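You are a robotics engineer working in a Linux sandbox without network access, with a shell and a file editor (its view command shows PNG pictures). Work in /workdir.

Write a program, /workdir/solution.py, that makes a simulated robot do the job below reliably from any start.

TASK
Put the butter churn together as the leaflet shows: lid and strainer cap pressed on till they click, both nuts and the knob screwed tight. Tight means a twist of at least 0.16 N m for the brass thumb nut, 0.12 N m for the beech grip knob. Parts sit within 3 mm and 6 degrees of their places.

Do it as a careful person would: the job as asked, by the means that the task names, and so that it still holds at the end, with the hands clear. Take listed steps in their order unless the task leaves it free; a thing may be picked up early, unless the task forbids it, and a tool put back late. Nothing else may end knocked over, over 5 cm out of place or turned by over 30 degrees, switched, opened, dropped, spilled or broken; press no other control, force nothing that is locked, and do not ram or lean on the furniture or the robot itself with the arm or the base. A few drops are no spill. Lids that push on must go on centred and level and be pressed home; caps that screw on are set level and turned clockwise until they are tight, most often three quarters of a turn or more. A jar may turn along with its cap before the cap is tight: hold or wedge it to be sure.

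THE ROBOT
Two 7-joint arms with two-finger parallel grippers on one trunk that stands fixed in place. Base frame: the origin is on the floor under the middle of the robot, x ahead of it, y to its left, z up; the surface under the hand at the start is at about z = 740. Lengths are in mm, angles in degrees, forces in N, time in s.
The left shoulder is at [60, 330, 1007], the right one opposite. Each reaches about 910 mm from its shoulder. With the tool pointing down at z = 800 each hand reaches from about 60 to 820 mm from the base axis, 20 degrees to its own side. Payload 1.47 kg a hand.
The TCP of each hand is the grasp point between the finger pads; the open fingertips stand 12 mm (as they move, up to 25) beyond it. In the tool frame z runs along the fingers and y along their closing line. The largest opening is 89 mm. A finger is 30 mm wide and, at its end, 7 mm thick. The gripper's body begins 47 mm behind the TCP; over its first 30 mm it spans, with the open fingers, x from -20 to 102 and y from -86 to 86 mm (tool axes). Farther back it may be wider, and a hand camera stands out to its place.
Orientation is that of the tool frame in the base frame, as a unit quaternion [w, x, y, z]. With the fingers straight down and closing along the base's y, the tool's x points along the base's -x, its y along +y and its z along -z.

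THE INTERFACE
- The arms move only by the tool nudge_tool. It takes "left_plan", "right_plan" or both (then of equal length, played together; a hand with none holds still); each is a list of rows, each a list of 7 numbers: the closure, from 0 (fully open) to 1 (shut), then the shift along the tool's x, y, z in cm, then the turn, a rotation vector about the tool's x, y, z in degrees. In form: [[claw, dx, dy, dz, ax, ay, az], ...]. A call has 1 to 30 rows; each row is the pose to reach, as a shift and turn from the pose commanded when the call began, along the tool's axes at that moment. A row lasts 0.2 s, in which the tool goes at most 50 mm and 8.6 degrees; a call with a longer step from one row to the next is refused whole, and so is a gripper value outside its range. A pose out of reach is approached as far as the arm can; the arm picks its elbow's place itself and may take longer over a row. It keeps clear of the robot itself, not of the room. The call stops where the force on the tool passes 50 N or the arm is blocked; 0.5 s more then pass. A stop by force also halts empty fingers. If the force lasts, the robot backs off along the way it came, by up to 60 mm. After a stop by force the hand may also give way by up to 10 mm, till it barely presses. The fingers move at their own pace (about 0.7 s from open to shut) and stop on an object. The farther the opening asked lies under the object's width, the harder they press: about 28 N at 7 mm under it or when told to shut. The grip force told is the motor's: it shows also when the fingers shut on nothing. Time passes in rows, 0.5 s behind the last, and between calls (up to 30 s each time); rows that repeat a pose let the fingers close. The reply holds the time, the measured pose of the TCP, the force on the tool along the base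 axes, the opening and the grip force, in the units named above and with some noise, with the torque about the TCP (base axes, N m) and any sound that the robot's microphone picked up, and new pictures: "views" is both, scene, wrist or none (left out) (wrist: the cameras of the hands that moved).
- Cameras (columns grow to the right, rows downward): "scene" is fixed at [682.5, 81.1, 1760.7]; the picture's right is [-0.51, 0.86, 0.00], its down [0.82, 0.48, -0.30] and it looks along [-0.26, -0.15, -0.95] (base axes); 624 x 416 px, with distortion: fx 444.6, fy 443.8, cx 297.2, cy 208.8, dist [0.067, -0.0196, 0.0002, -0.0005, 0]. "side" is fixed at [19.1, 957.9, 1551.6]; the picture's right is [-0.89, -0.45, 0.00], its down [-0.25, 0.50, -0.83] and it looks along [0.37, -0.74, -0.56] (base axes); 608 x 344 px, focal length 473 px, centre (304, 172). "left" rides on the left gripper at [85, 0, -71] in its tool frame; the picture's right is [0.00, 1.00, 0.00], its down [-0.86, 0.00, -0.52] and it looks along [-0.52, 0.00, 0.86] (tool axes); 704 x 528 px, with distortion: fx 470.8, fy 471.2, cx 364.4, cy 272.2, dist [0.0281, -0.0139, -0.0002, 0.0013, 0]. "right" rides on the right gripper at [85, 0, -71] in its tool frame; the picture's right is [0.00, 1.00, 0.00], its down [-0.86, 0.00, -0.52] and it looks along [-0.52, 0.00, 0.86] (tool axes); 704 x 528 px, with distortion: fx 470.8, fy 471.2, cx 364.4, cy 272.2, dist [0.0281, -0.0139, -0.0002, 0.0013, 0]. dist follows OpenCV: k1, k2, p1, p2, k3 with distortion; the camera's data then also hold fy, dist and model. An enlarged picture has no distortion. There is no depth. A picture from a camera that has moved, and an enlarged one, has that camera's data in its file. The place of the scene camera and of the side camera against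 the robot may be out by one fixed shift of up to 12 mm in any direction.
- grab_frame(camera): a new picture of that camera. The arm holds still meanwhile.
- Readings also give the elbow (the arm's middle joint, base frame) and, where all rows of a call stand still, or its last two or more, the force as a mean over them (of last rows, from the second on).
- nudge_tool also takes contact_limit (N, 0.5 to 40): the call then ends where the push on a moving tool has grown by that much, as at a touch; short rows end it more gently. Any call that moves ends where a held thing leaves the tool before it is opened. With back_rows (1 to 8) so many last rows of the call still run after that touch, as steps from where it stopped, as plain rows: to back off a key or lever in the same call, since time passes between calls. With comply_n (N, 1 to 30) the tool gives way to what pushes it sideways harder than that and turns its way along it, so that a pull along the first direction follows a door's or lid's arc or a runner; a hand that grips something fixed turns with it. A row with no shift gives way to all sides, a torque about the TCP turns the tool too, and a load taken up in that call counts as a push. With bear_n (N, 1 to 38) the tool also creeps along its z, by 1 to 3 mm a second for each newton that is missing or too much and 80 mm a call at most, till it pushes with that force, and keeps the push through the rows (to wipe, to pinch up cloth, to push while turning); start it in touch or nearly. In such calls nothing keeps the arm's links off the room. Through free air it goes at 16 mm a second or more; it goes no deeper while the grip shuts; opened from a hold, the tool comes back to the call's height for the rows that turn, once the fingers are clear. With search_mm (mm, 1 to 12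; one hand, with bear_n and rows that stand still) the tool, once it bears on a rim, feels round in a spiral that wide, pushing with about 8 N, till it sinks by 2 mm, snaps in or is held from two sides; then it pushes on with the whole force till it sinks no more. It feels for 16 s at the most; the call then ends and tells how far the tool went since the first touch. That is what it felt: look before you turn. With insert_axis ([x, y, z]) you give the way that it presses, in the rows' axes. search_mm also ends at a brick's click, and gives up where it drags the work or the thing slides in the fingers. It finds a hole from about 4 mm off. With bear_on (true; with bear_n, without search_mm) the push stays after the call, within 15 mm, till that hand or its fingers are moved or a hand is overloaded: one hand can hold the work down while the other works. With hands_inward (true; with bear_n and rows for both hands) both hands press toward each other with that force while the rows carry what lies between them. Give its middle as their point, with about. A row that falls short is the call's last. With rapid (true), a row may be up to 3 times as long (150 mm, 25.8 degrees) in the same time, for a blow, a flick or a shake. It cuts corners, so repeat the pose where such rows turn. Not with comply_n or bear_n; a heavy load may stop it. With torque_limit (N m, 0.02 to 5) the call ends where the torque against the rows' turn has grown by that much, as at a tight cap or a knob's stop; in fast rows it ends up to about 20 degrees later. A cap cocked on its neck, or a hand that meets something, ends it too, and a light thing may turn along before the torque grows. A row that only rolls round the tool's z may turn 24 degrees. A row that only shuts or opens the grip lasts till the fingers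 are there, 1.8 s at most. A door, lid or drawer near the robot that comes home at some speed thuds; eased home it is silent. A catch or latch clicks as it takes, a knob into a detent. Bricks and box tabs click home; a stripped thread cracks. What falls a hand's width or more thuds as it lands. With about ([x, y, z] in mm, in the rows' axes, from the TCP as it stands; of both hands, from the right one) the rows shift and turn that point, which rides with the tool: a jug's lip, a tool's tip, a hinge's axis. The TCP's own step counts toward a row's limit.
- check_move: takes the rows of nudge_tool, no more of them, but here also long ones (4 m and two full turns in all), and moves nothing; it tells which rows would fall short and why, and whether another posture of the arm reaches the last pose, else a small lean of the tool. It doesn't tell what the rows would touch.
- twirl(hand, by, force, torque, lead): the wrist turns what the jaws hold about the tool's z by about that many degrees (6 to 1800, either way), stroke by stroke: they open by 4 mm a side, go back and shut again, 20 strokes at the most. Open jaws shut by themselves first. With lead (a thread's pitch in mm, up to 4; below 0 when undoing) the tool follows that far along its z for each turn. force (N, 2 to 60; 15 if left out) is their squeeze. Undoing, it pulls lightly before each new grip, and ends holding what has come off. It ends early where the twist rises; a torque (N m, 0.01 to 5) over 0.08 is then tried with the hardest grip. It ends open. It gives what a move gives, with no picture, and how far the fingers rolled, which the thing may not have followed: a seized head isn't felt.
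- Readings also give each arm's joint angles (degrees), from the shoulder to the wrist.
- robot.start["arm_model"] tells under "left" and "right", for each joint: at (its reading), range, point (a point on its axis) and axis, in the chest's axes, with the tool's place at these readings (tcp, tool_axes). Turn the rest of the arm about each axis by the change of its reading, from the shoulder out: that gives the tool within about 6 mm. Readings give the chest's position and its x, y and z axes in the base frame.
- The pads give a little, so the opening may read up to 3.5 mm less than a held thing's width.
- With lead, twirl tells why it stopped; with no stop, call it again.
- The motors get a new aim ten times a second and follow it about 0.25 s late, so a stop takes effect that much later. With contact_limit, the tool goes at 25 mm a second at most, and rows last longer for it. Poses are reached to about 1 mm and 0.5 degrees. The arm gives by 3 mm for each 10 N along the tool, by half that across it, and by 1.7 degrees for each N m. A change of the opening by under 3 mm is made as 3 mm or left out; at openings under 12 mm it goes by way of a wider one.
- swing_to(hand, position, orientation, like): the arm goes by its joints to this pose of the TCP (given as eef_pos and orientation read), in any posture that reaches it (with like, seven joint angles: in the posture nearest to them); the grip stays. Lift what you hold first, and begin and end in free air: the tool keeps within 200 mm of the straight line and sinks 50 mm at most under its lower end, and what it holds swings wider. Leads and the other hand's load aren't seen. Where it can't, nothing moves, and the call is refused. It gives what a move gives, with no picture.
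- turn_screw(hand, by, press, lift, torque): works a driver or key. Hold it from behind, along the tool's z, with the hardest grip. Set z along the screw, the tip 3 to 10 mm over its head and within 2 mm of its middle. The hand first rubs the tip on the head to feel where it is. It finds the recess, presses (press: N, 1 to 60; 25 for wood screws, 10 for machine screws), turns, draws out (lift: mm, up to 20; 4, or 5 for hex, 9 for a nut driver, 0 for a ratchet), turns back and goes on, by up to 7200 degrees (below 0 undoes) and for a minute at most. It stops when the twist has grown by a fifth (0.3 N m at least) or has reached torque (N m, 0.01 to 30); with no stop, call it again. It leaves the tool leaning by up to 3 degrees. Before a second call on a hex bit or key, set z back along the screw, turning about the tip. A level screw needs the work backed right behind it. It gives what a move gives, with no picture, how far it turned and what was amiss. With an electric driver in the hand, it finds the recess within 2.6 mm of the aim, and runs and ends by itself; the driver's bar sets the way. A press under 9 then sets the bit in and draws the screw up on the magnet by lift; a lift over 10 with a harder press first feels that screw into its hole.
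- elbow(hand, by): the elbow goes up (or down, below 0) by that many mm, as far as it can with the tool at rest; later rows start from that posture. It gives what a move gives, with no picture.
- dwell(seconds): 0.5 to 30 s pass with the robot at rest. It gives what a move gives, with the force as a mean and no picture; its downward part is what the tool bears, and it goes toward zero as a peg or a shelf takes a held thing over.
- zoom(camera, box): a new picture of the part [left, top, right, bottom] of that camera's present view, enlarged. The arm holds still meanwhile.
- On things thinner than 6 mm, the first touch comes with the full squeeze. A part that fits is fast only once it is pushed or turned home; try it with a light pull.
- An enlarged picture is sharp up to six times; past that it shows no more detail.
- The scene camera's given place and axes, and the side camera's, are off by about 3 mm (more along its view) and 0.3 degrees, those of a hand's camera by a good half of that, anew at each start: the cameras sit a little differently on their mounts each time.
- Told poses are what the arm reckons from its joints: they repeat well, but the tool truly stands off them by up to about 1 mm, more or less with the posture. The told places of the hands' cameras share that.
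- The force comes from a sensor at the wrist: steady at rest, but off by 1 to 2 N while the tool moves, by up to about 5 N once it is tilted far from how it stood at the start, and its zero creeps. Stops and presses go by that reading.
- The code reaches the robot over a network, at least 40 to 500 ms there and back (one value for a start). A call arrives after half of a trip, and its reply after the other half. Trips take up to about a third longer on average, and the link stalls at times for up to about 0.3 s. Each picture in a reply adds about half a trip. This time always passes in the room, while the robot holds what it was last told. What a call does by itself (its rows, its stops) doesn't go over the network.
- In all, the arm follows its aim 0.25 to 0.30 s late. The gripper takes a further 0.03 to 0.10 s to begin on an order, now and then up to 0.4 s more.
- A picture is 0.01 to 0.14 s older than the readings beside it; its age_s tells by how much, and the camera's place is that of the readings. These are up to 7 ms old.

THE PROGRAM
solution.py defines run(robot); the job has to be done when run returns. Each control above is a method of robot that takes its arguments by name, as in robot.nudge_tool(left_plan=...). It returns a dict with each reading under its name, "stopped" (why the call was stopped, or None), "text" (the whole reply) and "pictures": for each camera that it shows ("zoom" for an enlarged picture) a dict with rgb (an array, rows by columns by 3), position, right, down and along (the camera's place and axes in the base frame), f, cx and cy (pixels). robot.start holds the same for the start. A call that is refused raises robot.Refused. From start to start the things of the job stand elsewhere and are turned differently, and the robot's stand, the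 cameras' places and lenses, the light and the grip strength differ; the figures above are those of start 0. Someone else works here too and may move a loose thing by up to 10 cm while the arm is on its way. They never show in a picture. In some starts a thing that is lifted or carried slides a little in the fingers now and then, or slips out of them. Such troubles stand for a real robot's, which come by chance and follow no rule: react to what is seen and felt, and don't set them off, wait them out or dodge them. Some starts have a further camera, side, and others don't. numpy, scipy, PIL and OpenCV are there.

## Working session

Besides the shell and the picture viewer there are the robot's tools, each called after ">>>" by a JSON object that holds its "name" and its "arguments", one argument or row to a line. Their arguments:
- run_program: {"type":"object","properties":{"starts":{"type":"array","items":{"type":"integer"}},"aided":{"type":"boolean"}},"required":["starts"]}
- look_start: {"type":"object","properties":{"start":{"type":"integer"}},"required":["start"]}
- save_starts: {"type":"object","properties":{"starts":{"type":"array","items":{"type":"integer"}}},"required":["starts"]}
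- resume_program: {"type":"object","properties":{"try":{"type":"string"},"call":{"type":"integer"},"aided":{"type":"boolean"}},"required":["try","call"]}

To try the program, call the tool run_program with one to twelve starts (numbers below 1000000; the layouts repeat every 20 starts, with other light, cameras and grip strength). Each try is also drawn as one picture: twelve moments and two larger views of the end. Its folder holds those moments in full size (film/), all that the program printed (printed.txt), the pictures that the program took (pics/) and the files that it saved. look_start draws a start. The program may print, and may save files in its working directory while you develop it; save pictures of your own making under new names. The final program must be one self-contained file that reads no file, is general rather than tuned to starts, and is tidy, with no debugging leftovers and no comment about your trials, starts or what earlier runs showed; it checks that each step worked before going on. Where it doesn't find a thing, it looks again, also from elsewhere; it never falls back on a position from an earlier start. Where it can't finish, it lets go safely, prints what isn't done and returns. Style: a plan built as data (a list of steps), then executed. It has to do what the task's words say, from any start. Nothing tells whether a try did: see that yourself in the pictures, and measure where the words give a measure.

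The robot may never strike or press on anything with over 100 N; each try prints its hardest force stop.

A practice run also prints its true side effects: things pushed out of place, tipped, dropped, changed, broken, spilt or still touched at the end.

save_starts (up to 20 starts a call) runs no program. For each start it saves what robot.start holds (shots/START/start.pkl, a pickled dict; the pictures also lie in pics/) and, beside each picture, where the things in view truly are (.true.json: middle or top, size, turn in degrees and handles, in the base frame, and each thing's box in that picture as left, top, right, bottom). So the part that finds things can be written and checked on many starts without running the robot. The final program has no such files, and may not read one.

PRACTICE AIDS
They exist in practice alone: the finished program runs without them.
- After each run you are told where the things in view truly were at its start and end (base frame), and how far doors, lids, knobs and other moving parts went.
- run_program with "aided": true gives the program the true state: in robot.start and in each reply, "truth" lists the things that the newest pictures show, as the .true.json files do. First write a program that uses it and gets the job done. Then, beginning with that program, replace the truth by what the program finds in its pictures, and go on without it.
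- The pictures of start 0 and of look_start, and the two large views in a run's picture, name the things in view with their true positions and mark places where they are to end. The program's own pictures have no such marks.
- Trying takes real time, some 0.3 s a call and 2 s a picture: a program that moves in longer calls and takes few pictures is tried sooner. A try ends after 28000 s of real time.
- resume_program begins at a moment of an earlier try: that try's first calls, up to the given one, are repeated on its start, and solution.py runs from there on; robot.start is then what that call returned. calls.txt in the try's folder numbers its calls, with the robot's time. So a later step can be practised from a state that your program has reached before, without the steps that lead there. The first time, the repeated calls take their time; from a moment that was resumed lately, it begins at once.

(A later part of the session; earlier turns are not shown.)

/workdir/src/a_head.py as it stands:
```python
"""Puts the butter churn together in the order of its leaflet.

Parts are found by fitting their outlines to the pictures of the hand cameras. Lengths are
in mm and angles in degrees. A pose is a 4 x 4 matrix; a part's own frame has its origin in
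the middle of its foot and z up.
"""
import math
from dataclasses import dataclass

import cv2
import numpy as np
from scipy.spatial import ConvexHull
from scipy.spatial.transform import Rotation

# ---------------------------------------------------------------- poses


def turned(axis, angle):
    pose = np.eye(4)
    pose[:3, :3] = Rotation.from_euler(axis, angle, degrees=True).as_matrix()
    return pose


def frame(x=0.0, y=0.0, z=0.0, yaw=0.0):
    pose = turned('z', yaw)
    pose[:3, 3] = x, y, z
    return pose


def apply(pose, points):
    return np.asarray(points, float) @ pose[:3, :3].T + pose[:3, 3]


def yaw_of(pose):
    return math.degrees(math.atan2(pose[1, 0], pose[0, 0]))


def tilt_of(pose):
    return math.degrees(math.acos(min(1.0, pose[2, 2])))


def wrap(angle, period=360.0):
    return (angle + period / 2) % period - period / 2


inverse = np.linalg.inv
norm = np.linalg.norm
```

View /workdir/runs/030_start100/film.png

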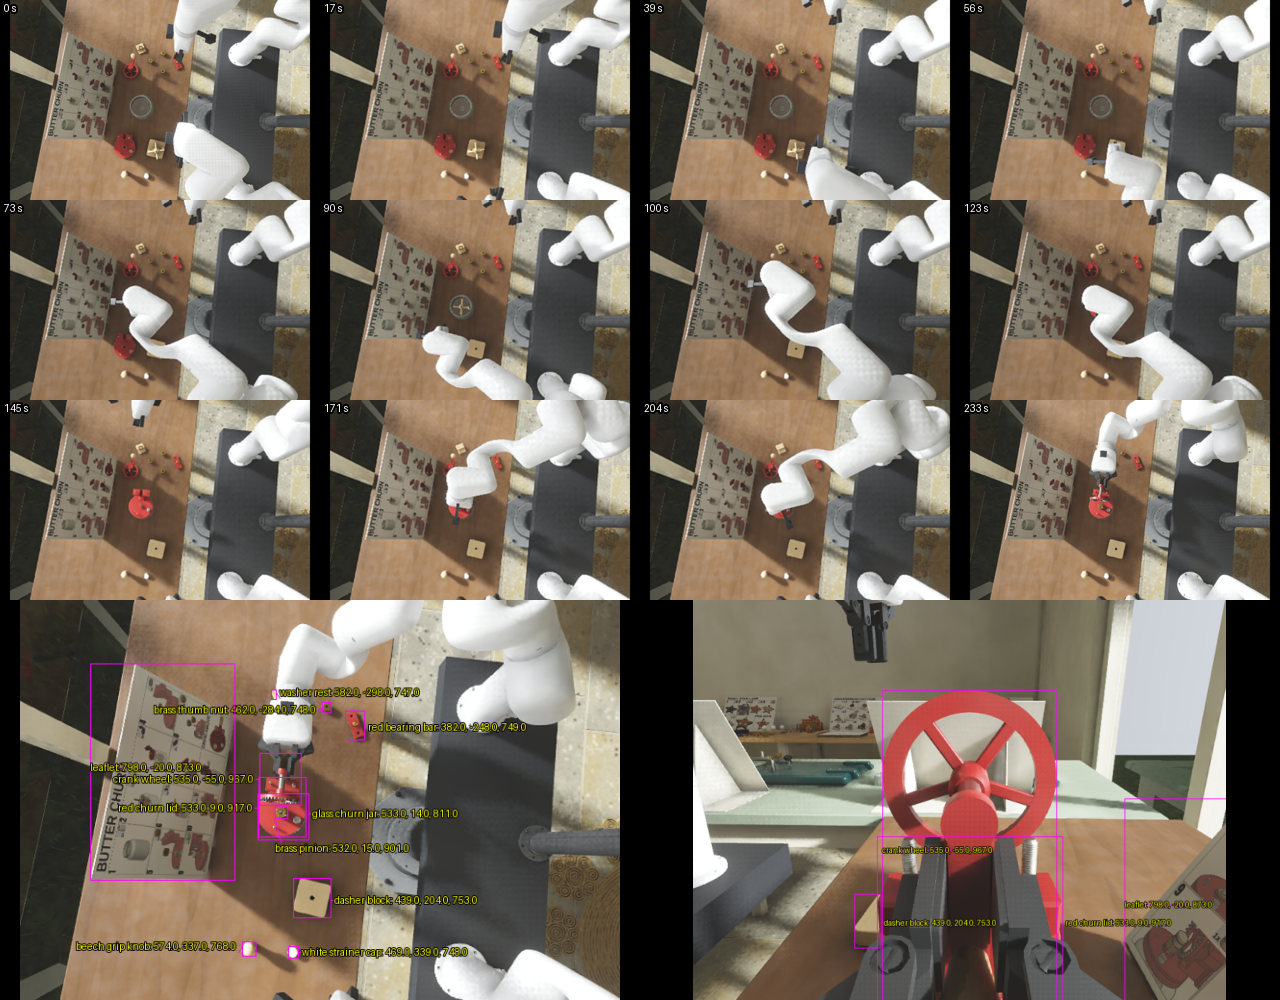

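```bash
cd /workdir && ls && cat build.sh && wc -l src/*
```

```text
__pycache__
ba.json
ba.py
ba_run.py
build.sh
dev.py
lib0.py
mont.py
pics
proto0.py
runs
shots
solution.py
src
start0
tab.py
vt.py
#!/bin/bash
cd /workdir
cat src/a_head.py src/b_shape.py src/c_models.py src/d_vision.py src/e_hand.py src/f_parts.py src/g_job.py > solution.py
if [ "$1" = dev ]; then (echo "_FAST=False"; cat src/z_dev.py) >> solution.py; fi
if [ "$1" = fast ]; then (echo "_FAST=True"; cat src/z_dev.py) >> solution.py; fi
python3 -m py_compile solution.py
   48 src/a_head.py
  102 src/b_shape.py
   76 src/c_models.py
  184 src/d_vision.py
  220 src/e_hand.py
  175 src/f_parts.py
  318 src/g_job.py
   61 src/z_dev.py
 1184 total
```

```bash
cd /workdir && cat src/a_head.py src/b_shape.py src/c_models.py
```

```text
"""Puts the butter churn together in the order of its leaflet.

Parts are found by fitting their outlines to the pictures of the hand cameras. Lengths are
in mm and angles in degrees. A pose is a 4 x 4 matrix; a part's own frame has its origin in
the middle of its foot and z up.
"""
import math
from dataclasses import dataclass

import cv2
import numpy as np
from scipy.spatial import ConvexHull
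from scipy.spatial.transform import Rotation

# ---------------------------------------------------------------- poses


def turned(axis, angle):
    pose = np.eye(4)
    pose[:3, :3] = Rotation.from_euler(axis, angle, degrees=True).as_matrix()
    return pose


def frame(x=0.0, y=0.0, z=0.0, yaw=0.0):
    pose = turned('z', yaw)
    pose[:3, 3] = x, y, z
    return pose


def apply(pose, points):
    return np.asarray(points, float) @ pose[:3, :3].T + pose[:3, 3]


def yaw_of(pose):
    return math.degrees(math.atan2(pose[1, 0], pose[0, 0]))


def tilt_of(pose):
    return math.degrees(math.acos(min(1.0, pose[2, 2])))


def wrap(angle, period=360.0):
    return (angle + period / 2) % period - period / 2


inverse = np.linalg.inv
norm = np.linalg.norm

# ---------------------------------------------------------------- shapes


def circle(radius, z, at=(0, 0), sides=48):
    angles = np.arange(sides) * 2 * math.pi / sides
    radius *= 2 / (1 + math.cos(math.pi / sides))
    return np.stack([at[0] + radius * np.cos(angles), at[1] + radius * np.sin(angles),
                     np.full(sides, float(z))], axis=1)


def lathe(*profile, at=(0, 0), sides=32):
    """The corners of a round solid, from (radius, z) pairs."""
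    return np.vstack([circle(radius, z, at, sides) for radius, z in profile])


def rectangle(xs, ys, z):
    return np.array([(xs[0], ys[0], z), (xs[1], ys[0], z), (xs[1], ys[1], z), (xs[0], ys[1], z)], float)


def block(xs, ys, zs):
    return np.vstack([rectangle(xs, ys, z) for z in zs])


def square(side, z):
    return rectangle((-side / 2, side / 2), (-side / 2, side / 2), z)


def gear(z, teeth=12, root=9.6, tip=12.45):
    tooth = [(root, -1.62, z), (tip, -0.87, z), (tip, 0.87, z), (root, 1.62, z)]
    return np.vstack([apply(turned('z', k * 360 / teeth), tooth) for k in range(teeth)])


class Shape:
    """Convex solids, seen by their silhouettes, and closed lines drawn on them.

    Cores only hide what lies behind them. The shape looks the same after a turn by period
    about its z (0: after any turn). It is recognised where that share of its outline shows.
    """

    def __init__(self, solids=(), lines=(), cores=(), period=0, share=0.5, clear=False):
        self.period, self.share, self.clear = period, share, clear
        self.pieces = [*solids, *cores]
        planes, self.firsts, ends, faces, owners = [], [], [], [], []
        for index, corners in enumerate(self.pieces):
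            hull = ConvexHull(corners)
            own, face = np.unique(hull.equations.round(5), axis=0, return_inverse=True)
            face = face.ravel() + sum(map(len, planes))
            self.firsts.append(face.min())
            planes.append(own)
            for facet, neighbours in enumerate(hull.neighbors if index < len(solids) else ()):
                for opposite, other in enumerate(neighbours):
                    if face[facet] < face[other]:
                        ends.append(corners[np.delete(hull.simplices[facet], opposite)])
                        faces.append((face[facet], face[other]))
                        owners.append(index)
        for line in lines:
            line = line + (0, 0, 0.1)
            ends += list(np.stack([line, np.roll(line, 1, axis=0)], axis=1))
            faces += [(0, 0)] * len(line)
            owners += [-1] * len(line)
        self.planes = np.vstack(planes)
        self.ends, self.faces, self.owners = np.array(ends), np.array(faces), np.array(owners)
        self.corners = np.vstack([*self.pieces, *lines])
        self.middle = np.array([0, 0, (self.corners[:, 2].min() + self.corners[:, 2].max()) / 2])
        self.radius = norm(self.corners[:, :2], axis=1).max()

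    def distance(self, points):
        """How near the nearest of the points comes to the shape, at the least."""
        heights = points @ self.planes[:, :3].T + self.planes[:, 3]
        return np.maximum.reduceat(heights, self.firsts, axis=1).min()

    def hides(self, eye, points, owners=None):
        """Which points lie behind the shape, as seen from the eye (all in its own frame)."""
        if self.clear or not len(points):
            return np.zeros(len(points), bool)
        slope = (points - eye) @ self.planes[:, :3].T
        along = -(self.planes[:, :3] @ eye + self.planes[:, 3]) / np.where(slope == 0, 1e-9, slope)
        enter = np.maximum.reduceat(np.where(slope < 0, along, -np.inf), self.firsts, axis=1)
        leave = np.minimum.reduceat(np.where(slope < 0, np.inf, along), self.firsts, axis=1)
        hit = (enter < leave + 1e-4) & (enter < 1 + 1e-4) & (leave > 0)
        if owners is not None:
            hit &= np.arange(len(self.firsts)) != owners[:, None]
        return hit.any(axis=1)

    def outline(self, pose, view, count, others=()):
        """Points spread evenly over the visible edges, and the edges' directions there."""
        eye = apply(inverse(pose), view.eye)
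        front = self.planes[:, :3] @ eye + self.planes[:, 3] > 0
        shown = (front[self.faces[:, 0]] != front[self.faces[:, 1]]) | (self.owners < 0)
        start, run = self.ends[shown, 0], self.ends[shown, 1] - self.ends[shown, 0]
        length = norm(np.cross(run, start - eye), axis=1) / ((start - eye) ** 2).sum(axis=1)
        marks = (np.arange(count) + 0.5) / count * length.sum()
        edge = np.searchsorted(length.cumsum(), marks)
        points = start[edge] + run[edge] * (1 - (length.cumsum()[edge] - marks) / length[edge])[:, None]
        seen = ~self.hides(eye, points, self.owners[shown][edge])
        points, run = apply(pose, points[seen]), run[edge][seen] @ pose[:3, :3].T
        for shape, place in others:
            back = inverse(place)
            seen = ~shape.hides(apply(back, view.eye), apply(back, points))
            points, run = points[seen], run[seen]
        return points, run / norm(run, axis=1)[:, None]


STUDS = ((53.1, -24), (53.1, 24))
KNOB_STUD = (-34, 12)
STRAINER = (-14.1, -35.2)

JAR = Shape(
    [lathe((57.7, 5), (57.7, 112), sides=48)],
    [circle(50.4, 138.2), circle(48, 141.6), circle(54.9, 5.9), circle(10.8, 27.2), circle(5.1, 27.2)],
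    [lathe((57.7, 112), (50.4, 142))],
    share=0.2, clear=True)
DASHER = Shape(
    [block((-37.5, 37.5), (-3, 3), (26.5, 92.7)), block((-3, 3), (-37.5, 37.5), (26.5, 92.7)),
     lathe((8.5, 24.6), (8.5, 114), (7.5, 115)), lathe((5, 115), (5, 142.6)),
     np.vstack([square(7.07, 142.6), square(7.07, 160.3), square(3.9, 163.5)])],
    period=90, share=0.3)
LID = Shape(
    [lathe((53, 0), (53, 14.8), (52, 15.8), sides=64), lathe((13.1, 15.8), (13.1, 19.5)),
     lathe((7.65, 15.8), (7.65, 24), (6.85, 24.8), at=STRAINER),
     lathe((3, 15.8), (3, 28), (2.3, 29), at=KNOB_STUD, sides=16),
     block((40.2, 66), (6.4, 35.2), (59.3, 70.4)), block((40.2, 66), (-35.2, -6.4), (59.3, 70.4)),
     np.vstack([rectangle((40.2, 66), (-35.2, 35.2), 59.3), rectangle((40.2, 66), (-11, 11), 40.2)]),
     *[lathe((3, 70.4), (3, 90.7), (2.3, 91.7), at=stud, sides=16) for stud in STUDS]],
    [circle(5.2, 19.5)],
    [block((37, 54), (-12, 12), (15.8, 40.2))],
    period=360, share=0.35)
WASHER = Shape([lathe((11.52, 0.85), (11.52, 2.76), (10.8, 3.05))], [circle(6.25, 3.05), circle(5.54, 2.3)])
PINION = Shape([], [gear(15.8), square(7.8, 15.8)], [lathe((8.5, 0), (8.5, 15.8))], period=90)
WHEEL = Shape(
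    [lathe((40.07, 4.4), (40.07, 9.2), sides=64), lathe((9, 9.2), (9, 24), (7, 26)),
     lathe((5, 26), (5, 54.5)), lathe((6.5, 54.5), (9, 57.4), (9, 66.2)),
     np.vstack([block((0, 0), (-8.2, 8.2), (60.1, 64.3)), block((52, 52), (-7.1, 7.1), (60.1, 64.3))]),
     lathe((7.1, 60.1), (6.9, 65.6), (11.4, 93), (11.3, 100.4), (11, 107.4), at=(52, 0))],
    [circle(30.8, 9.2)],
    period=360, share=0.4)
BAR = Shape(
    [block((-13, 13), (-35, 35), (0.7, 10)), lathe((6, 10), (6, 17.3), (4.2, 19.2))],
    [circle(3.65, 10, (0, -24), 24), circle(3.65, 10, (0, 24), 24)],
    period=180)
NUT = Shape([], [circle(10.5, 17.3), circle(3.32, 17.3, sides=24)],
            [lathe((8.3, 0), (8.3, 5)), lathe((11.2, 5), (11.2, 16))])
CAP = Shape([lathe((11.53, 0), (11.53, 14.8), (11.25, 15.7))])
KNOB = Shape([lathe((9.24, 21), (14.95, 35.8), (14.95, 47.6), (13.6, 50.5), (6, 55)), lathe((9, 0), (9.2, 21))])
BLOCK = Shape([block((-39.7, 39.7), (-39.7, 39.7), (0.5, 25.7))], period=90, share=0.4)
REST = Shape([block((-24.8, 24.8), (-19.8, 19.8), (0.5, 5.7)), block((-3.8, 3.8), (-19.8, 19.8), (5.7, 13.7))],
             period=180, share=0.4)
LEAFLET = Shape([np.vstack([rectangle((-210, 210), (-96, 96), 0), rectangle((-210, 210), (30, 32), 265)])],
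                [rectangle((-210, 210), (-96, -96), 0)], period=360, share=0.2)


def tip_reach(opening):
    """How far the fingertips stand beyond the TCP."""
    return float(np.interp(opening, [8, 16, 26, 36, 50, 70, 88.8], [25, 25.1, 24.9, 24.2, 22.7, 18.5, 12.2]))


def finger_shape(opening):
    """Both fingers at this opening, in the tool's frame."""
    tip, solids, cores = tip_reach(opening) + 0.4, [], []
    for side in (-1, 1):
        face, plate, back = (side * (opening / 2 + depth) for depth in (-0.26, 3.17, 9.1))
        solids.append(np.vstack([block((-13.6, 13.6), (plate, back), (tip - 32, tip)),
                                 block((-13.45, 13.45), (face, face), (tip - 32, tip - 2.55))]))
        cores += [block((-14, 14), (plate, back + 3 * side), (tip - 32, tip - 11.5)),
                  block((-15, 15), (face - side, back + 12 * side), (tip - 70, tip - 31))]
    return Shape(solids, cores=cores, period=360, share=0.5)


def hand_points(opening):
    """Points that fill the room which the hand needs as it comes in along its fingers."""
    tip, points = tip_reach(opening), []
    for xs, across, front in (((-14, 14), opening / 2 + 14, tip), ((-20, 20), opening / 2 + 24, tip - 40),
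                              ((-22, 22), 65, -36), ((20, 102), 26, -48), ((-48, 48), 48, -80)):
        spans = (xs, (-across, across), (-200, front))
        marks = [np.linspace(low, high, math.ceil((high - low) / 14) + 1) for low, high in spans]
        points.append(np.stack(np.meshgrid(*marks), axis=-1).reshape(-1, 3))
    return np.vstack(points)
```

```bash
cd /workdir && cat src/d_vision.py src/e_hand.py
```

```text
# ---------------------------------------------------------------- vision


class View:
    """A picture without distortion, as a field of edges.

    Each pixel holds the squared colour gradient as a complex number, so that an edge counts
    the same whichever of its sides is the brighter.
    """

    COLOURS = np.array([[0.33, 0.33, 0.33], [1.2, -1.2, 0], [0, 1.2, -1.2]], np.float32)

    def __init__(self, picture):
        self.eye = np.array(picture['position'], float)
        axes = np.array([picture['right'], picture['down'], picture['along']], float)
        self.focal = picture['f']
        lens = np.array([[self.focal, 0, picture['cx']],
                         [0, picture.get('fy') or self.focal, picture['cy']], [0, 0, 1]])
        self.matrix = lens @ axes
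        rgb = np.asarray(picture['rgb'], np.float32)
        if picture.get('dist') is not None:
            maps = cv2.initUndistortRectifyMap(lens, np.array(picture['dist'], float), None, lens,
                                               rgb.shape[1::-1], cv2.CV_32FC1)
            rgb = cv2.remap(rgb, *maps, cv2.INTER_LINEAR, borderMode=cv2.BORDER_REPLICATE)
        self.rgb = rgb
        self.size = np.array(rgb.shape[1::-1])
        self.colours = np.log(rgb + 25) @ self.COLOURS.T
        self.fields = {}
        self.mask = np.ones(rgb.shape[:2], np.float32)

    def blank(self, shape, pose):
        """Leaves what this shape covers out of searches."""
        for corners in shape.pieces:
            hull = cv2.convexHull(self.project(apply(pose, corners)).clip(-1e4, 1e4).astype(np.int32))
            cv2.fillConvexPoly(self.mask, hull, 0)
            cv2.polylines(self.mask, [hull], True, 0, 11)

    def field(self, blur):
        """The edges at this blur (px), and the level at which one stands out from the grain."""
        blur = round(max(blur, 0.8), 1)
        if blur not in self.fields:
            soft = cv2.GaussianBlur(self.colours, (0, 0), blur)
            gradient = cv2.Sobel(soft, -1, 1, 0) + 1j * cv2.Sobel(soft, -1, 0, 1)
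            edges = ((gradient * blur / 3.2) ** 2).sum(axis=2).astype(np.complex64)
            self.fields[blur] = edges, 6 * np.median(np.abs(edges)) + 0.04 ** 2
        return self.fields[blur]

    def project(self, points):
        image = (np.asarray(points) - self.eye) @ self.matrix.T
        return image[..., :2] / np.maximum(image[..., 2:], 1.0)

    def scale(self, point):
        """Pixels for each mm at this point."""
        return self.focal / ((point - self.eye) @ self.matrix[2])

    def shows(self, pixels, border=3):
        return ((pixels > border) & (pixels < self.size - 1 - border)).all(axis=-1)

    def edge_points(self, shape, pose, count, others):
        """The shape's outline in the picture: points, their pixels and the normals there."""
        points, runs = shape.outline(pose, self, count, others)
        pixels = self.project(points)
        runs = self.project(points + 0.1 * runs) - pixels
        return points, pixels, runs[:, ::-1] * (1, -1) / (norm(runs, axis=1)[:, None] + 1e-9)

    def match(self, pixels, normals, reach, scale):
        """For each pixel the signed way to the likeliest edge along its normal, and its strength."""
        edges, grain = self.field(min(2.5, max(0.2 * scale, reach / 10)))
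        steps = np.arange(-math.ceil(2 * reach) - 1, math.ceil(2 * reach) + 2)
        probes = (pixels[:, None] + steps[:, None] * normals[:, None]).astype(np.float32)
        found = cv2.remap(edges.view(np.float32).reshape(*edges.shape, 2), probes, None, cv2.INTER_LINEAR)
        found = found[..., 0] + 1j * found[..., 1]
        across = (found * (normals[:, :1] - 1j * normals[:, 1:]) ** 2).real
        before, here, after = across[:, :-2], across[:, 1:-1], across[:, 2:]
        peak = (here > before) & (here >= after) & (here > 0)
        ways = steps[1:-1] + 0.5 * (after - before) / np.where(peak, 2 * here - before - after, np.inf)
        strength = peak * here / (np.abs(found[:, 1:-1]) + grain)
        best = (strength * np.abs(here) ** 0.15 * np.exp(-0.5 * (ways / reach) ** 2)).argmax(axis=1)
        rows = np.arange(len(pixels))
        return ways[rows, best], strength[rows, best]


def moved(pose, pivot, change):
    """The pose after a shift (mm) and a turn (degrees) in the pivot's frame."""
    step = np.eye(4)
    step[:3, :3] = Rotation.from_rotvec(change[3:], degrees=True).as_matrix()
    step[:3, 3] = change[:3]
    return pivot @ step @ inverse(pivot) @ pose


def fit(shape, pose, views, slack, others=(), pivot=None, reach=2.5):
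    """Moves the pose till the shape's outline lies on the pictures' edges.

    slack says how far it is expected to shift and turn along the six ways of the pivot's
    frame. Gives the pose and the share of the outline that was found there.
    """
    pivot = pose if pivot is None else pivot
    slack, change, score = np.array(slack, float), np.zeros(6), 0.0
    for reach in np.geomspace(reach, 0.3, 7):
        now = moved(pose, pivot, change)
        probes = [moved(pose, pivot, change + 0.01 * way) @ inverse(now) for way in np.diag(slack)]
        found, total = [], 0
        for view in views:
            points, pixels, normals = view.edge_points(shape, now, 500, others)
            total += len(points)
            inside = view.shows(pixels)
            if inside.sum() < 12:
                continue
            points, pixels, normals = points[inside], pixels[inside], normals[inside]
            scale = view.scale(points.mean(axis=0))
            spread = max(reach * scale, 1.2)
            ways, strength = view.match(pixels, normals, spread, scale)
            slopes = [((view.project(apply(probe, points)) - pixels) * normals).sum(axis=1) * 100
                      for probe in probes]
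            found.append(np.column_stack([np.transpose(slopes) / spread, ways / spread, strength]))
        if not found:
            return pose, 0.0
        found = np.vstack(found)
        slopes, misses, strength = found[:, :6], found[:, 6], found[:, 7]
        step, so_far = np.zeros(6), change / np.maximum(slack, 1e-9)
        for width in (1.5, 0.8, 0.5, 0.5):
            weight = 0.3 * strength / (1 + ((misses - slopes @ step) / width) ** 2) ** 2
            step = np.linalg.solve(slopes.T * weight @ slopes + np.eye(6), slopes.T * weight @ misses - so_far)
        change = change + step * slack
        score = (strength * np.exp(-0.5 * (misses - slopes @ step) ** 2)).sum() / max(len(found), 0.7 * total, 100)
    return moved(pose, pivot, change), float(score)


def grid(*spans, step):
    """Shifts along three axes, up to the given span each."""
    marks = [np.arange(-(span // step), span // step + 1) * step for span in spans]
    return np.stack(np.meshgrid(*marks), axis=-1).reshape(-1, 3)


def search(shape, view, poses, shifts, step, others=(), keep=3):
    """Tries each pose with each shift. Gives the few distinct ones that fit the edges best."""
    edges, grain = view.field(0.7 * step * view.scale(apply(poses[len(poses) // 2], shape.middle)))
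    edges = np.pad(view.mask * edges / (np.abs(edges) + grain), 1)
    shifted = (shifts @ view.matrix.T).T.astype(np.float32)[:, :, None]
    hits = []
    for pose in poses:
        points, _, normals = view.edge_points(shape, pose, 120, others)
        if len(points) < 15:
            continue
        image = ((points - view.eye) @ view.matrix.T).T.astype(np.float32)[:, None] + shifted
        columns, rows = (np.clip(image[k] / np.maximum(image[2], 1) + 1.5, 0, view.size[k] + 1).astype(int)
                         for k in (0, 1))
        scores = (edges[rows, columns] @ (normals[:, 0] - 1j * normals[:, 1]) ** 2).real / len(points)
        hits += [(scores[k], pose, shifts[k]) for k in np.argsort(-scores)[:30]]
    best, marks = [], shape.corners[::max(1, len(shape.corners) // 12)]
    for _, pose, shift in sorted(hits, key=lambda hit: -hit[0]):
        pose = frame(*shift) @ pose
        if all(norm(apply(pose, marks) - apply(other, marks), axis=1).max() > 3 * step for other in best):
            best.append(pose)
            if len(best) == keep:
                break
    return best


def scan(shape, view, height, yaws):
    """The likeliest poses of the shape anywhere on the table in this view."""
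    step = float(np.clip(shape.radius / 10, 2, 5))
    half = step * round(45 / step)
    cells = grid(300, 540, 0, step=2 * half) + (560, 0, height)
    cells = cells[view.shows(view.project(cells + shape.middle), -1.3 * half)]
    poses = [frame(*cell, yaw) for cell in cells for yaw in yaws]
    return search(shape, view, poses, grid(half, half, 0, step=step), step, keep=8)


def recognise(shape, views, guess, span, turn, slack, others):
    """Seeks the shape within span mm and turn degrees of the guess. Gives its pose, or None."""
    step = float(np.clip(shape.radius / 25, 0.6, 4))
    turn = min(turn, shape.period / 2)
    yaws = np.linspace(-turn, turn, 2 * math.ceil(math.radians(turn) * shape.radius / (2 * step)) + 1)
    poses = [guess @ frame(yaw=yaw) for yaw in yaws]
    fits = [fit(shape, pose, views, slack, others, reach=2 * step)
            for pose in search(shape, views[0], poses, grid(span, span, 0, step=step), step, others)]
    return best_fit(shape, fits)


def best_fit(shape, fits):
    pose, score = max(fits, key=lambda found: found[1], default=(None, 0))
    return pose if score > shape.share else None

# ---------------------------------------------------------------- hands

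DOWN = np.diag([-1.0, 1, -1, 1])
FULL_OPENING = 89.0
TABLE = 740.0
TRAVEL = 1085.0  # at this height of the TCP the hand and its load pass over everything
ROLL_LIMIT = 150.0
AXES = 'right', 'down', 'along'
ARM_LENGTH, WRIST_BACK, WRIST_ASIDE = 638.0, 247.0, 76.0


class Trouble(Exception):
    """Something did not go as it should."""


def tool_pose(stance):
    """A stance is x, y, z of the TCP, the hand's yaw, and its lean about the closing line."""
    return frame(*stance[:4]) @ turned('y', stance[4]) @ DOWN


def stance_of(pose, near_yaw):
    yaw = near_yaw + wrap(math.degrees(math.atan2(-pose[0, 1], pose[1, 1])) - near_yaw)
    rest = frame(yaw=-yaw) @ pose @ DOWN
    return np.array([*pose[:3, 3], yaw, math.degrees(math.atan2(rest[0, 2], rest[2, 2]))])


def raised(stance, by):
    return stance + (0, 0, by, 0, 0)


class Hand:
    def __init__(self, robot, side, readings):
        self.robot, self.side, self.readings = robot, side, readings
        self.outward = 1 if side == 'left' else -1
        self.easy_yaw = 160.0 * self.outward
        self.closure = 1 - self.opening / FULL_OPENING
        self.drift, self.camera_fix = np.eye(4), np.eye(4)
        self.yaw_offset = yaw_of(self.pose @ DOWN) + self.roll
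        self.mount = self.lens = self.lens_pose = None
        self.load = self.grip = None
        self.clicks = 0

    # What the hand reads

    def reading(self, name):
        return np.array(self.readings[f'{self.side}_{name}'], float)

    @property
    def opening(self):
        return float(self.reading('gripper_width'))

    @property
    def roll(self):
        """The wrist's angle; it grows as the hand turns clockwise, seen from behind."""
        return -self.outward * self.reading('joint angles')[6]

    @property
    def pose(self):
        """The tool's pose as read, less the drift of that reading against the camera's place."""
        pose = self.drift.copy()
        pose[:3, :3] = pose[:3, :3] @ Rotation.from_quat(np.roll(self.reading('orientation'), -1)).as_matrix()
        pose[:3, 3] += self.reading('eef_pos')
        return pose

    @property
    def stance(self):
        return stance_of(self.pose, self.yaw_offset - self.roll)

    def reaches(self, stance):
        pose = tool_pose(stance)
        way = apply(pose, (0, 0, -WRIST_BACK)) - (60, 330 * self.outward, 1007)
        along, across = way @ pose[:3, 2], norm(np.cross(way, pose[:3, 2]))
        return math.hypot(along, across - WRIST_ASIDE) < ARM_LENGTH and abs(stance[3] - self.easy_yaw) < 165

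    def over(self, stance):
        """The stance at the height for travel, or as near to that as the arm reaches."""
        higher = (raised(stance, by) for by in np.arange(TRAVEL - stance[2], 0, -5))
        return next(filter(self.reaches, higher), stance)

    # Moves

    def call(self, control, **arguments):
        reply = getattr(self.robot, control)(**arguments)
        self.readings.update(reply)
        self.clicks += any(line.startswith('heard') and ('snap' in line or 'click' in line)
                           for line in reply['text'].splitlines())
        return reply

    def play(self, rows, **options):
        """Plays rows of shifts (mm) and turns. Gives why they were stopped, if they were."""
        plan = [[self.closure, *(float(v) / 10 for v in row[:3]), *map(float, row[3:])] for row in rows]
        stopped = self.call('nudge_tool', **{f'{self.side}_plan': plan}, **options)['stopped']
        if stopped and 'held thing' in stopped and self.load:
            raise Trouble(f'the {self.load.name} slipped out of the fingers')
        return stopped

    def go(self, goal, pace=40.0, **options):
        """Goes straight to the stance, by pace mm a row. Gives why it was stopped, if it was."""
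        way = goal - self.stance
        count = max(1, math.ceil(max(norm(way[:3]) / pace, norm(way[3:]) / 7.8)))
        path = np.linspace(goal - way, goal, count + 1)[1:]
        for leg in np.array_split(path, math.ceil(max(count / 29, norm(way[3:]) / 160))):
            steps = inverse(self.pose) @ np.array([tool_pose(stance) for stance in leg])
            turns = Rotation.from_matrix(steps[:, :3, :3]).as_rotvec(degrees=True)
            stopped = self.play(np.hstack([steps[:, :3, 3], turns]), **options)
            if stopped:
                return stopped
            if np.abs(self.stance - leg[-1]).max() > 8:
                return 'the pose is out of reach'
        return None

    def move(self, goal, pace=40.0):
        stopped = self.go(goal, pace)
        if stopped:
            raise Trouble(f'the {self.side} hand was stopped: {stopped}')

    def touches(self, goal, pace=5.0):
        """Goes to the stance gently, and tells whether it met something on the way."""
        stopped = self.go(goal, pace, contact_limit=4)
        if stopped and 'reach' in stopped:
            raise Trouble(f'the {self.side} hand was stopped: {stopped}')
        return bool(stopped)

    def approach(self, goal):
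        if self.touches(goal):
            raise Trouble(f'something is in the way of the {self.side} hand')

    def back_off(self, height):
        """Goes straight up from a touch, in which the arm may still be pressing."""
        up, count = self.pose[:3, :3].T @ (0, 0, height), min(30, math.ceil(height / 6))
        if self.play([[*up * (row + 1) / count, 0, 0, 0] for row in range(count)]):
            raise Trouble(f'the {self.side} hand is caught')

    def rise(self):
        top = self.over(self.stance)
        if top[2] - self.stance[2] > 60:
            self.move(raised(self.stance, 30), pace=10)
        if top[2] - self.stance[2] > 5:
            self.move(top)

    def travel(self, goal):
        """Goes to a stance in free air, over the top of everything."""
        if norm((goal - self.stance)[[0, 1, 3, 4]]) > 25:
            self.rise()
            if self.go(self.over(goal)):
                self.swing(self.over(goal))
        self.move(goal)

    def swing(self, goal):
        """Goes to the stance by the arm's joints, ending with the elbow up and in."""
        orientation = np.roll(Rotation.from_matrix(tool_pose(goal)[:3, :3]).as_quat(), 1)
        like = [40, -20, -10, 115, 0, 85, self.outward * (goal[3] - self.yaw_offset)]
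        try:
            self.call('swing_to', hand=self.side, position=goal[:3].tolist(),
                      orientation=orientation.tolist(), like=like)
        except self.robot.Refused as refusal:
            raise Trouble(f'the {self.side} arm cannot get there: {refusal}') from None

    def park(self):
        home = np.array([390, 340 * self.outward, TRAVEL, self.easy_yaw, 0])
        self.travel(home)
        if abs(self.reading('joint angles')[2]) > 40:
            self.swing(home)

    def set_opening(self, opening):
        self.closure = float(np.clip(1 - opening / FULL_OPENING, 0, 1))
        self.play([[0] * 6] * 2)

    def release(self, margin=9):
        self.load = self.grip = None
        self.set_opening(self.opening + margin)

    def twist(self, angle, pace, **options):
        count = math.ceil(abs(angle) / pace)
        return self.play([[0] * 5 + [angle * (row + 1) / count] for row in range(count)], **options)

    # Pictures

    def view(self, picture):
        camera = frame(*picture['position'])
        camera[:3, :3] = Rotation.from_matrix(np.transpose([picture[axis] for axis in AXES])).as_matrix()
        if self.mount is None:
            self.mount = inverse(self.pose) @ camera
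        tool, read = camera @ inverse(self.mount), self.pose
        self.drift[:3, :3] = tool[:3, :3] @ read[:3, :3].T @ self.drift[:3, :3]
        self.drift[:3, 3] += tool[:3, 3] - read[:3, 3]
        camera = tool @ self.camera_fix @ self.mount
        return View({**picture, **dict(zip(AXES, camera[:3, :3].T)), 'position': camera[:3, 3]})

    def overview(self):
        view = self.view(self.call('grab_frame', camera=self.side)['pictures'][self.side])
        self.lens, self.lens_pose = view, self.pose
        return view

    def close_up(self, shape, pose, margin):
        """An enlarged picture of the shape at this pose, and of margin mm around it."""
        corners = apply(self.lens_pose @ inverse(self.pose) @ pose, shape.corners)
        pixels, size = self.lens.project(corners), self.lens.size
        margin *= abs(self.lens.scale(corners.mean(axis=0)))
        low, high = np.clip([pixels.min(axis=0) - margin, pixels.max(axis=0) + margin], 0, size)
        half = size / 2 * max(*(high - low) / size, 1 / 6)
        middle = np.clip((low + high) / 2, half, size - half)
        box = np.round([*(middle - half), *(middle + half)]).astype(int).tolist()
        return self.view(self.call('zoom', camera=self.side, box=box)['pictures']['zoom'])

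    def in_the_way(self):
        """The fingers and what they hold, as they stand in the camera's view."""
        load = [(self.load.shape, self.pose @ self.grip)] if self.load else []
        return [(finger_shape(self.opening), self.pose), *load]

    def calibrate(self):
        """Finds how the camera truly sits on the hand, from where it sees the open fingers."""
        view, fingers = self.overview(), finger_shape(self.opening)
        guesses = search(fingers, view, [self.pose], grid(7, 7, 8, step=0.8), 0.8)
        seen = best_fit(fingers, [fit(fingers, guess, [view], (3, 3, 3, 0.2, 0.2, 0.2), reach=1.2)
                                  for guess in guesses])
        if seen is not None:
            self.camera_fix = inverse(seen) @ self.pose @ self.camera_fix
        return seen is not None
```

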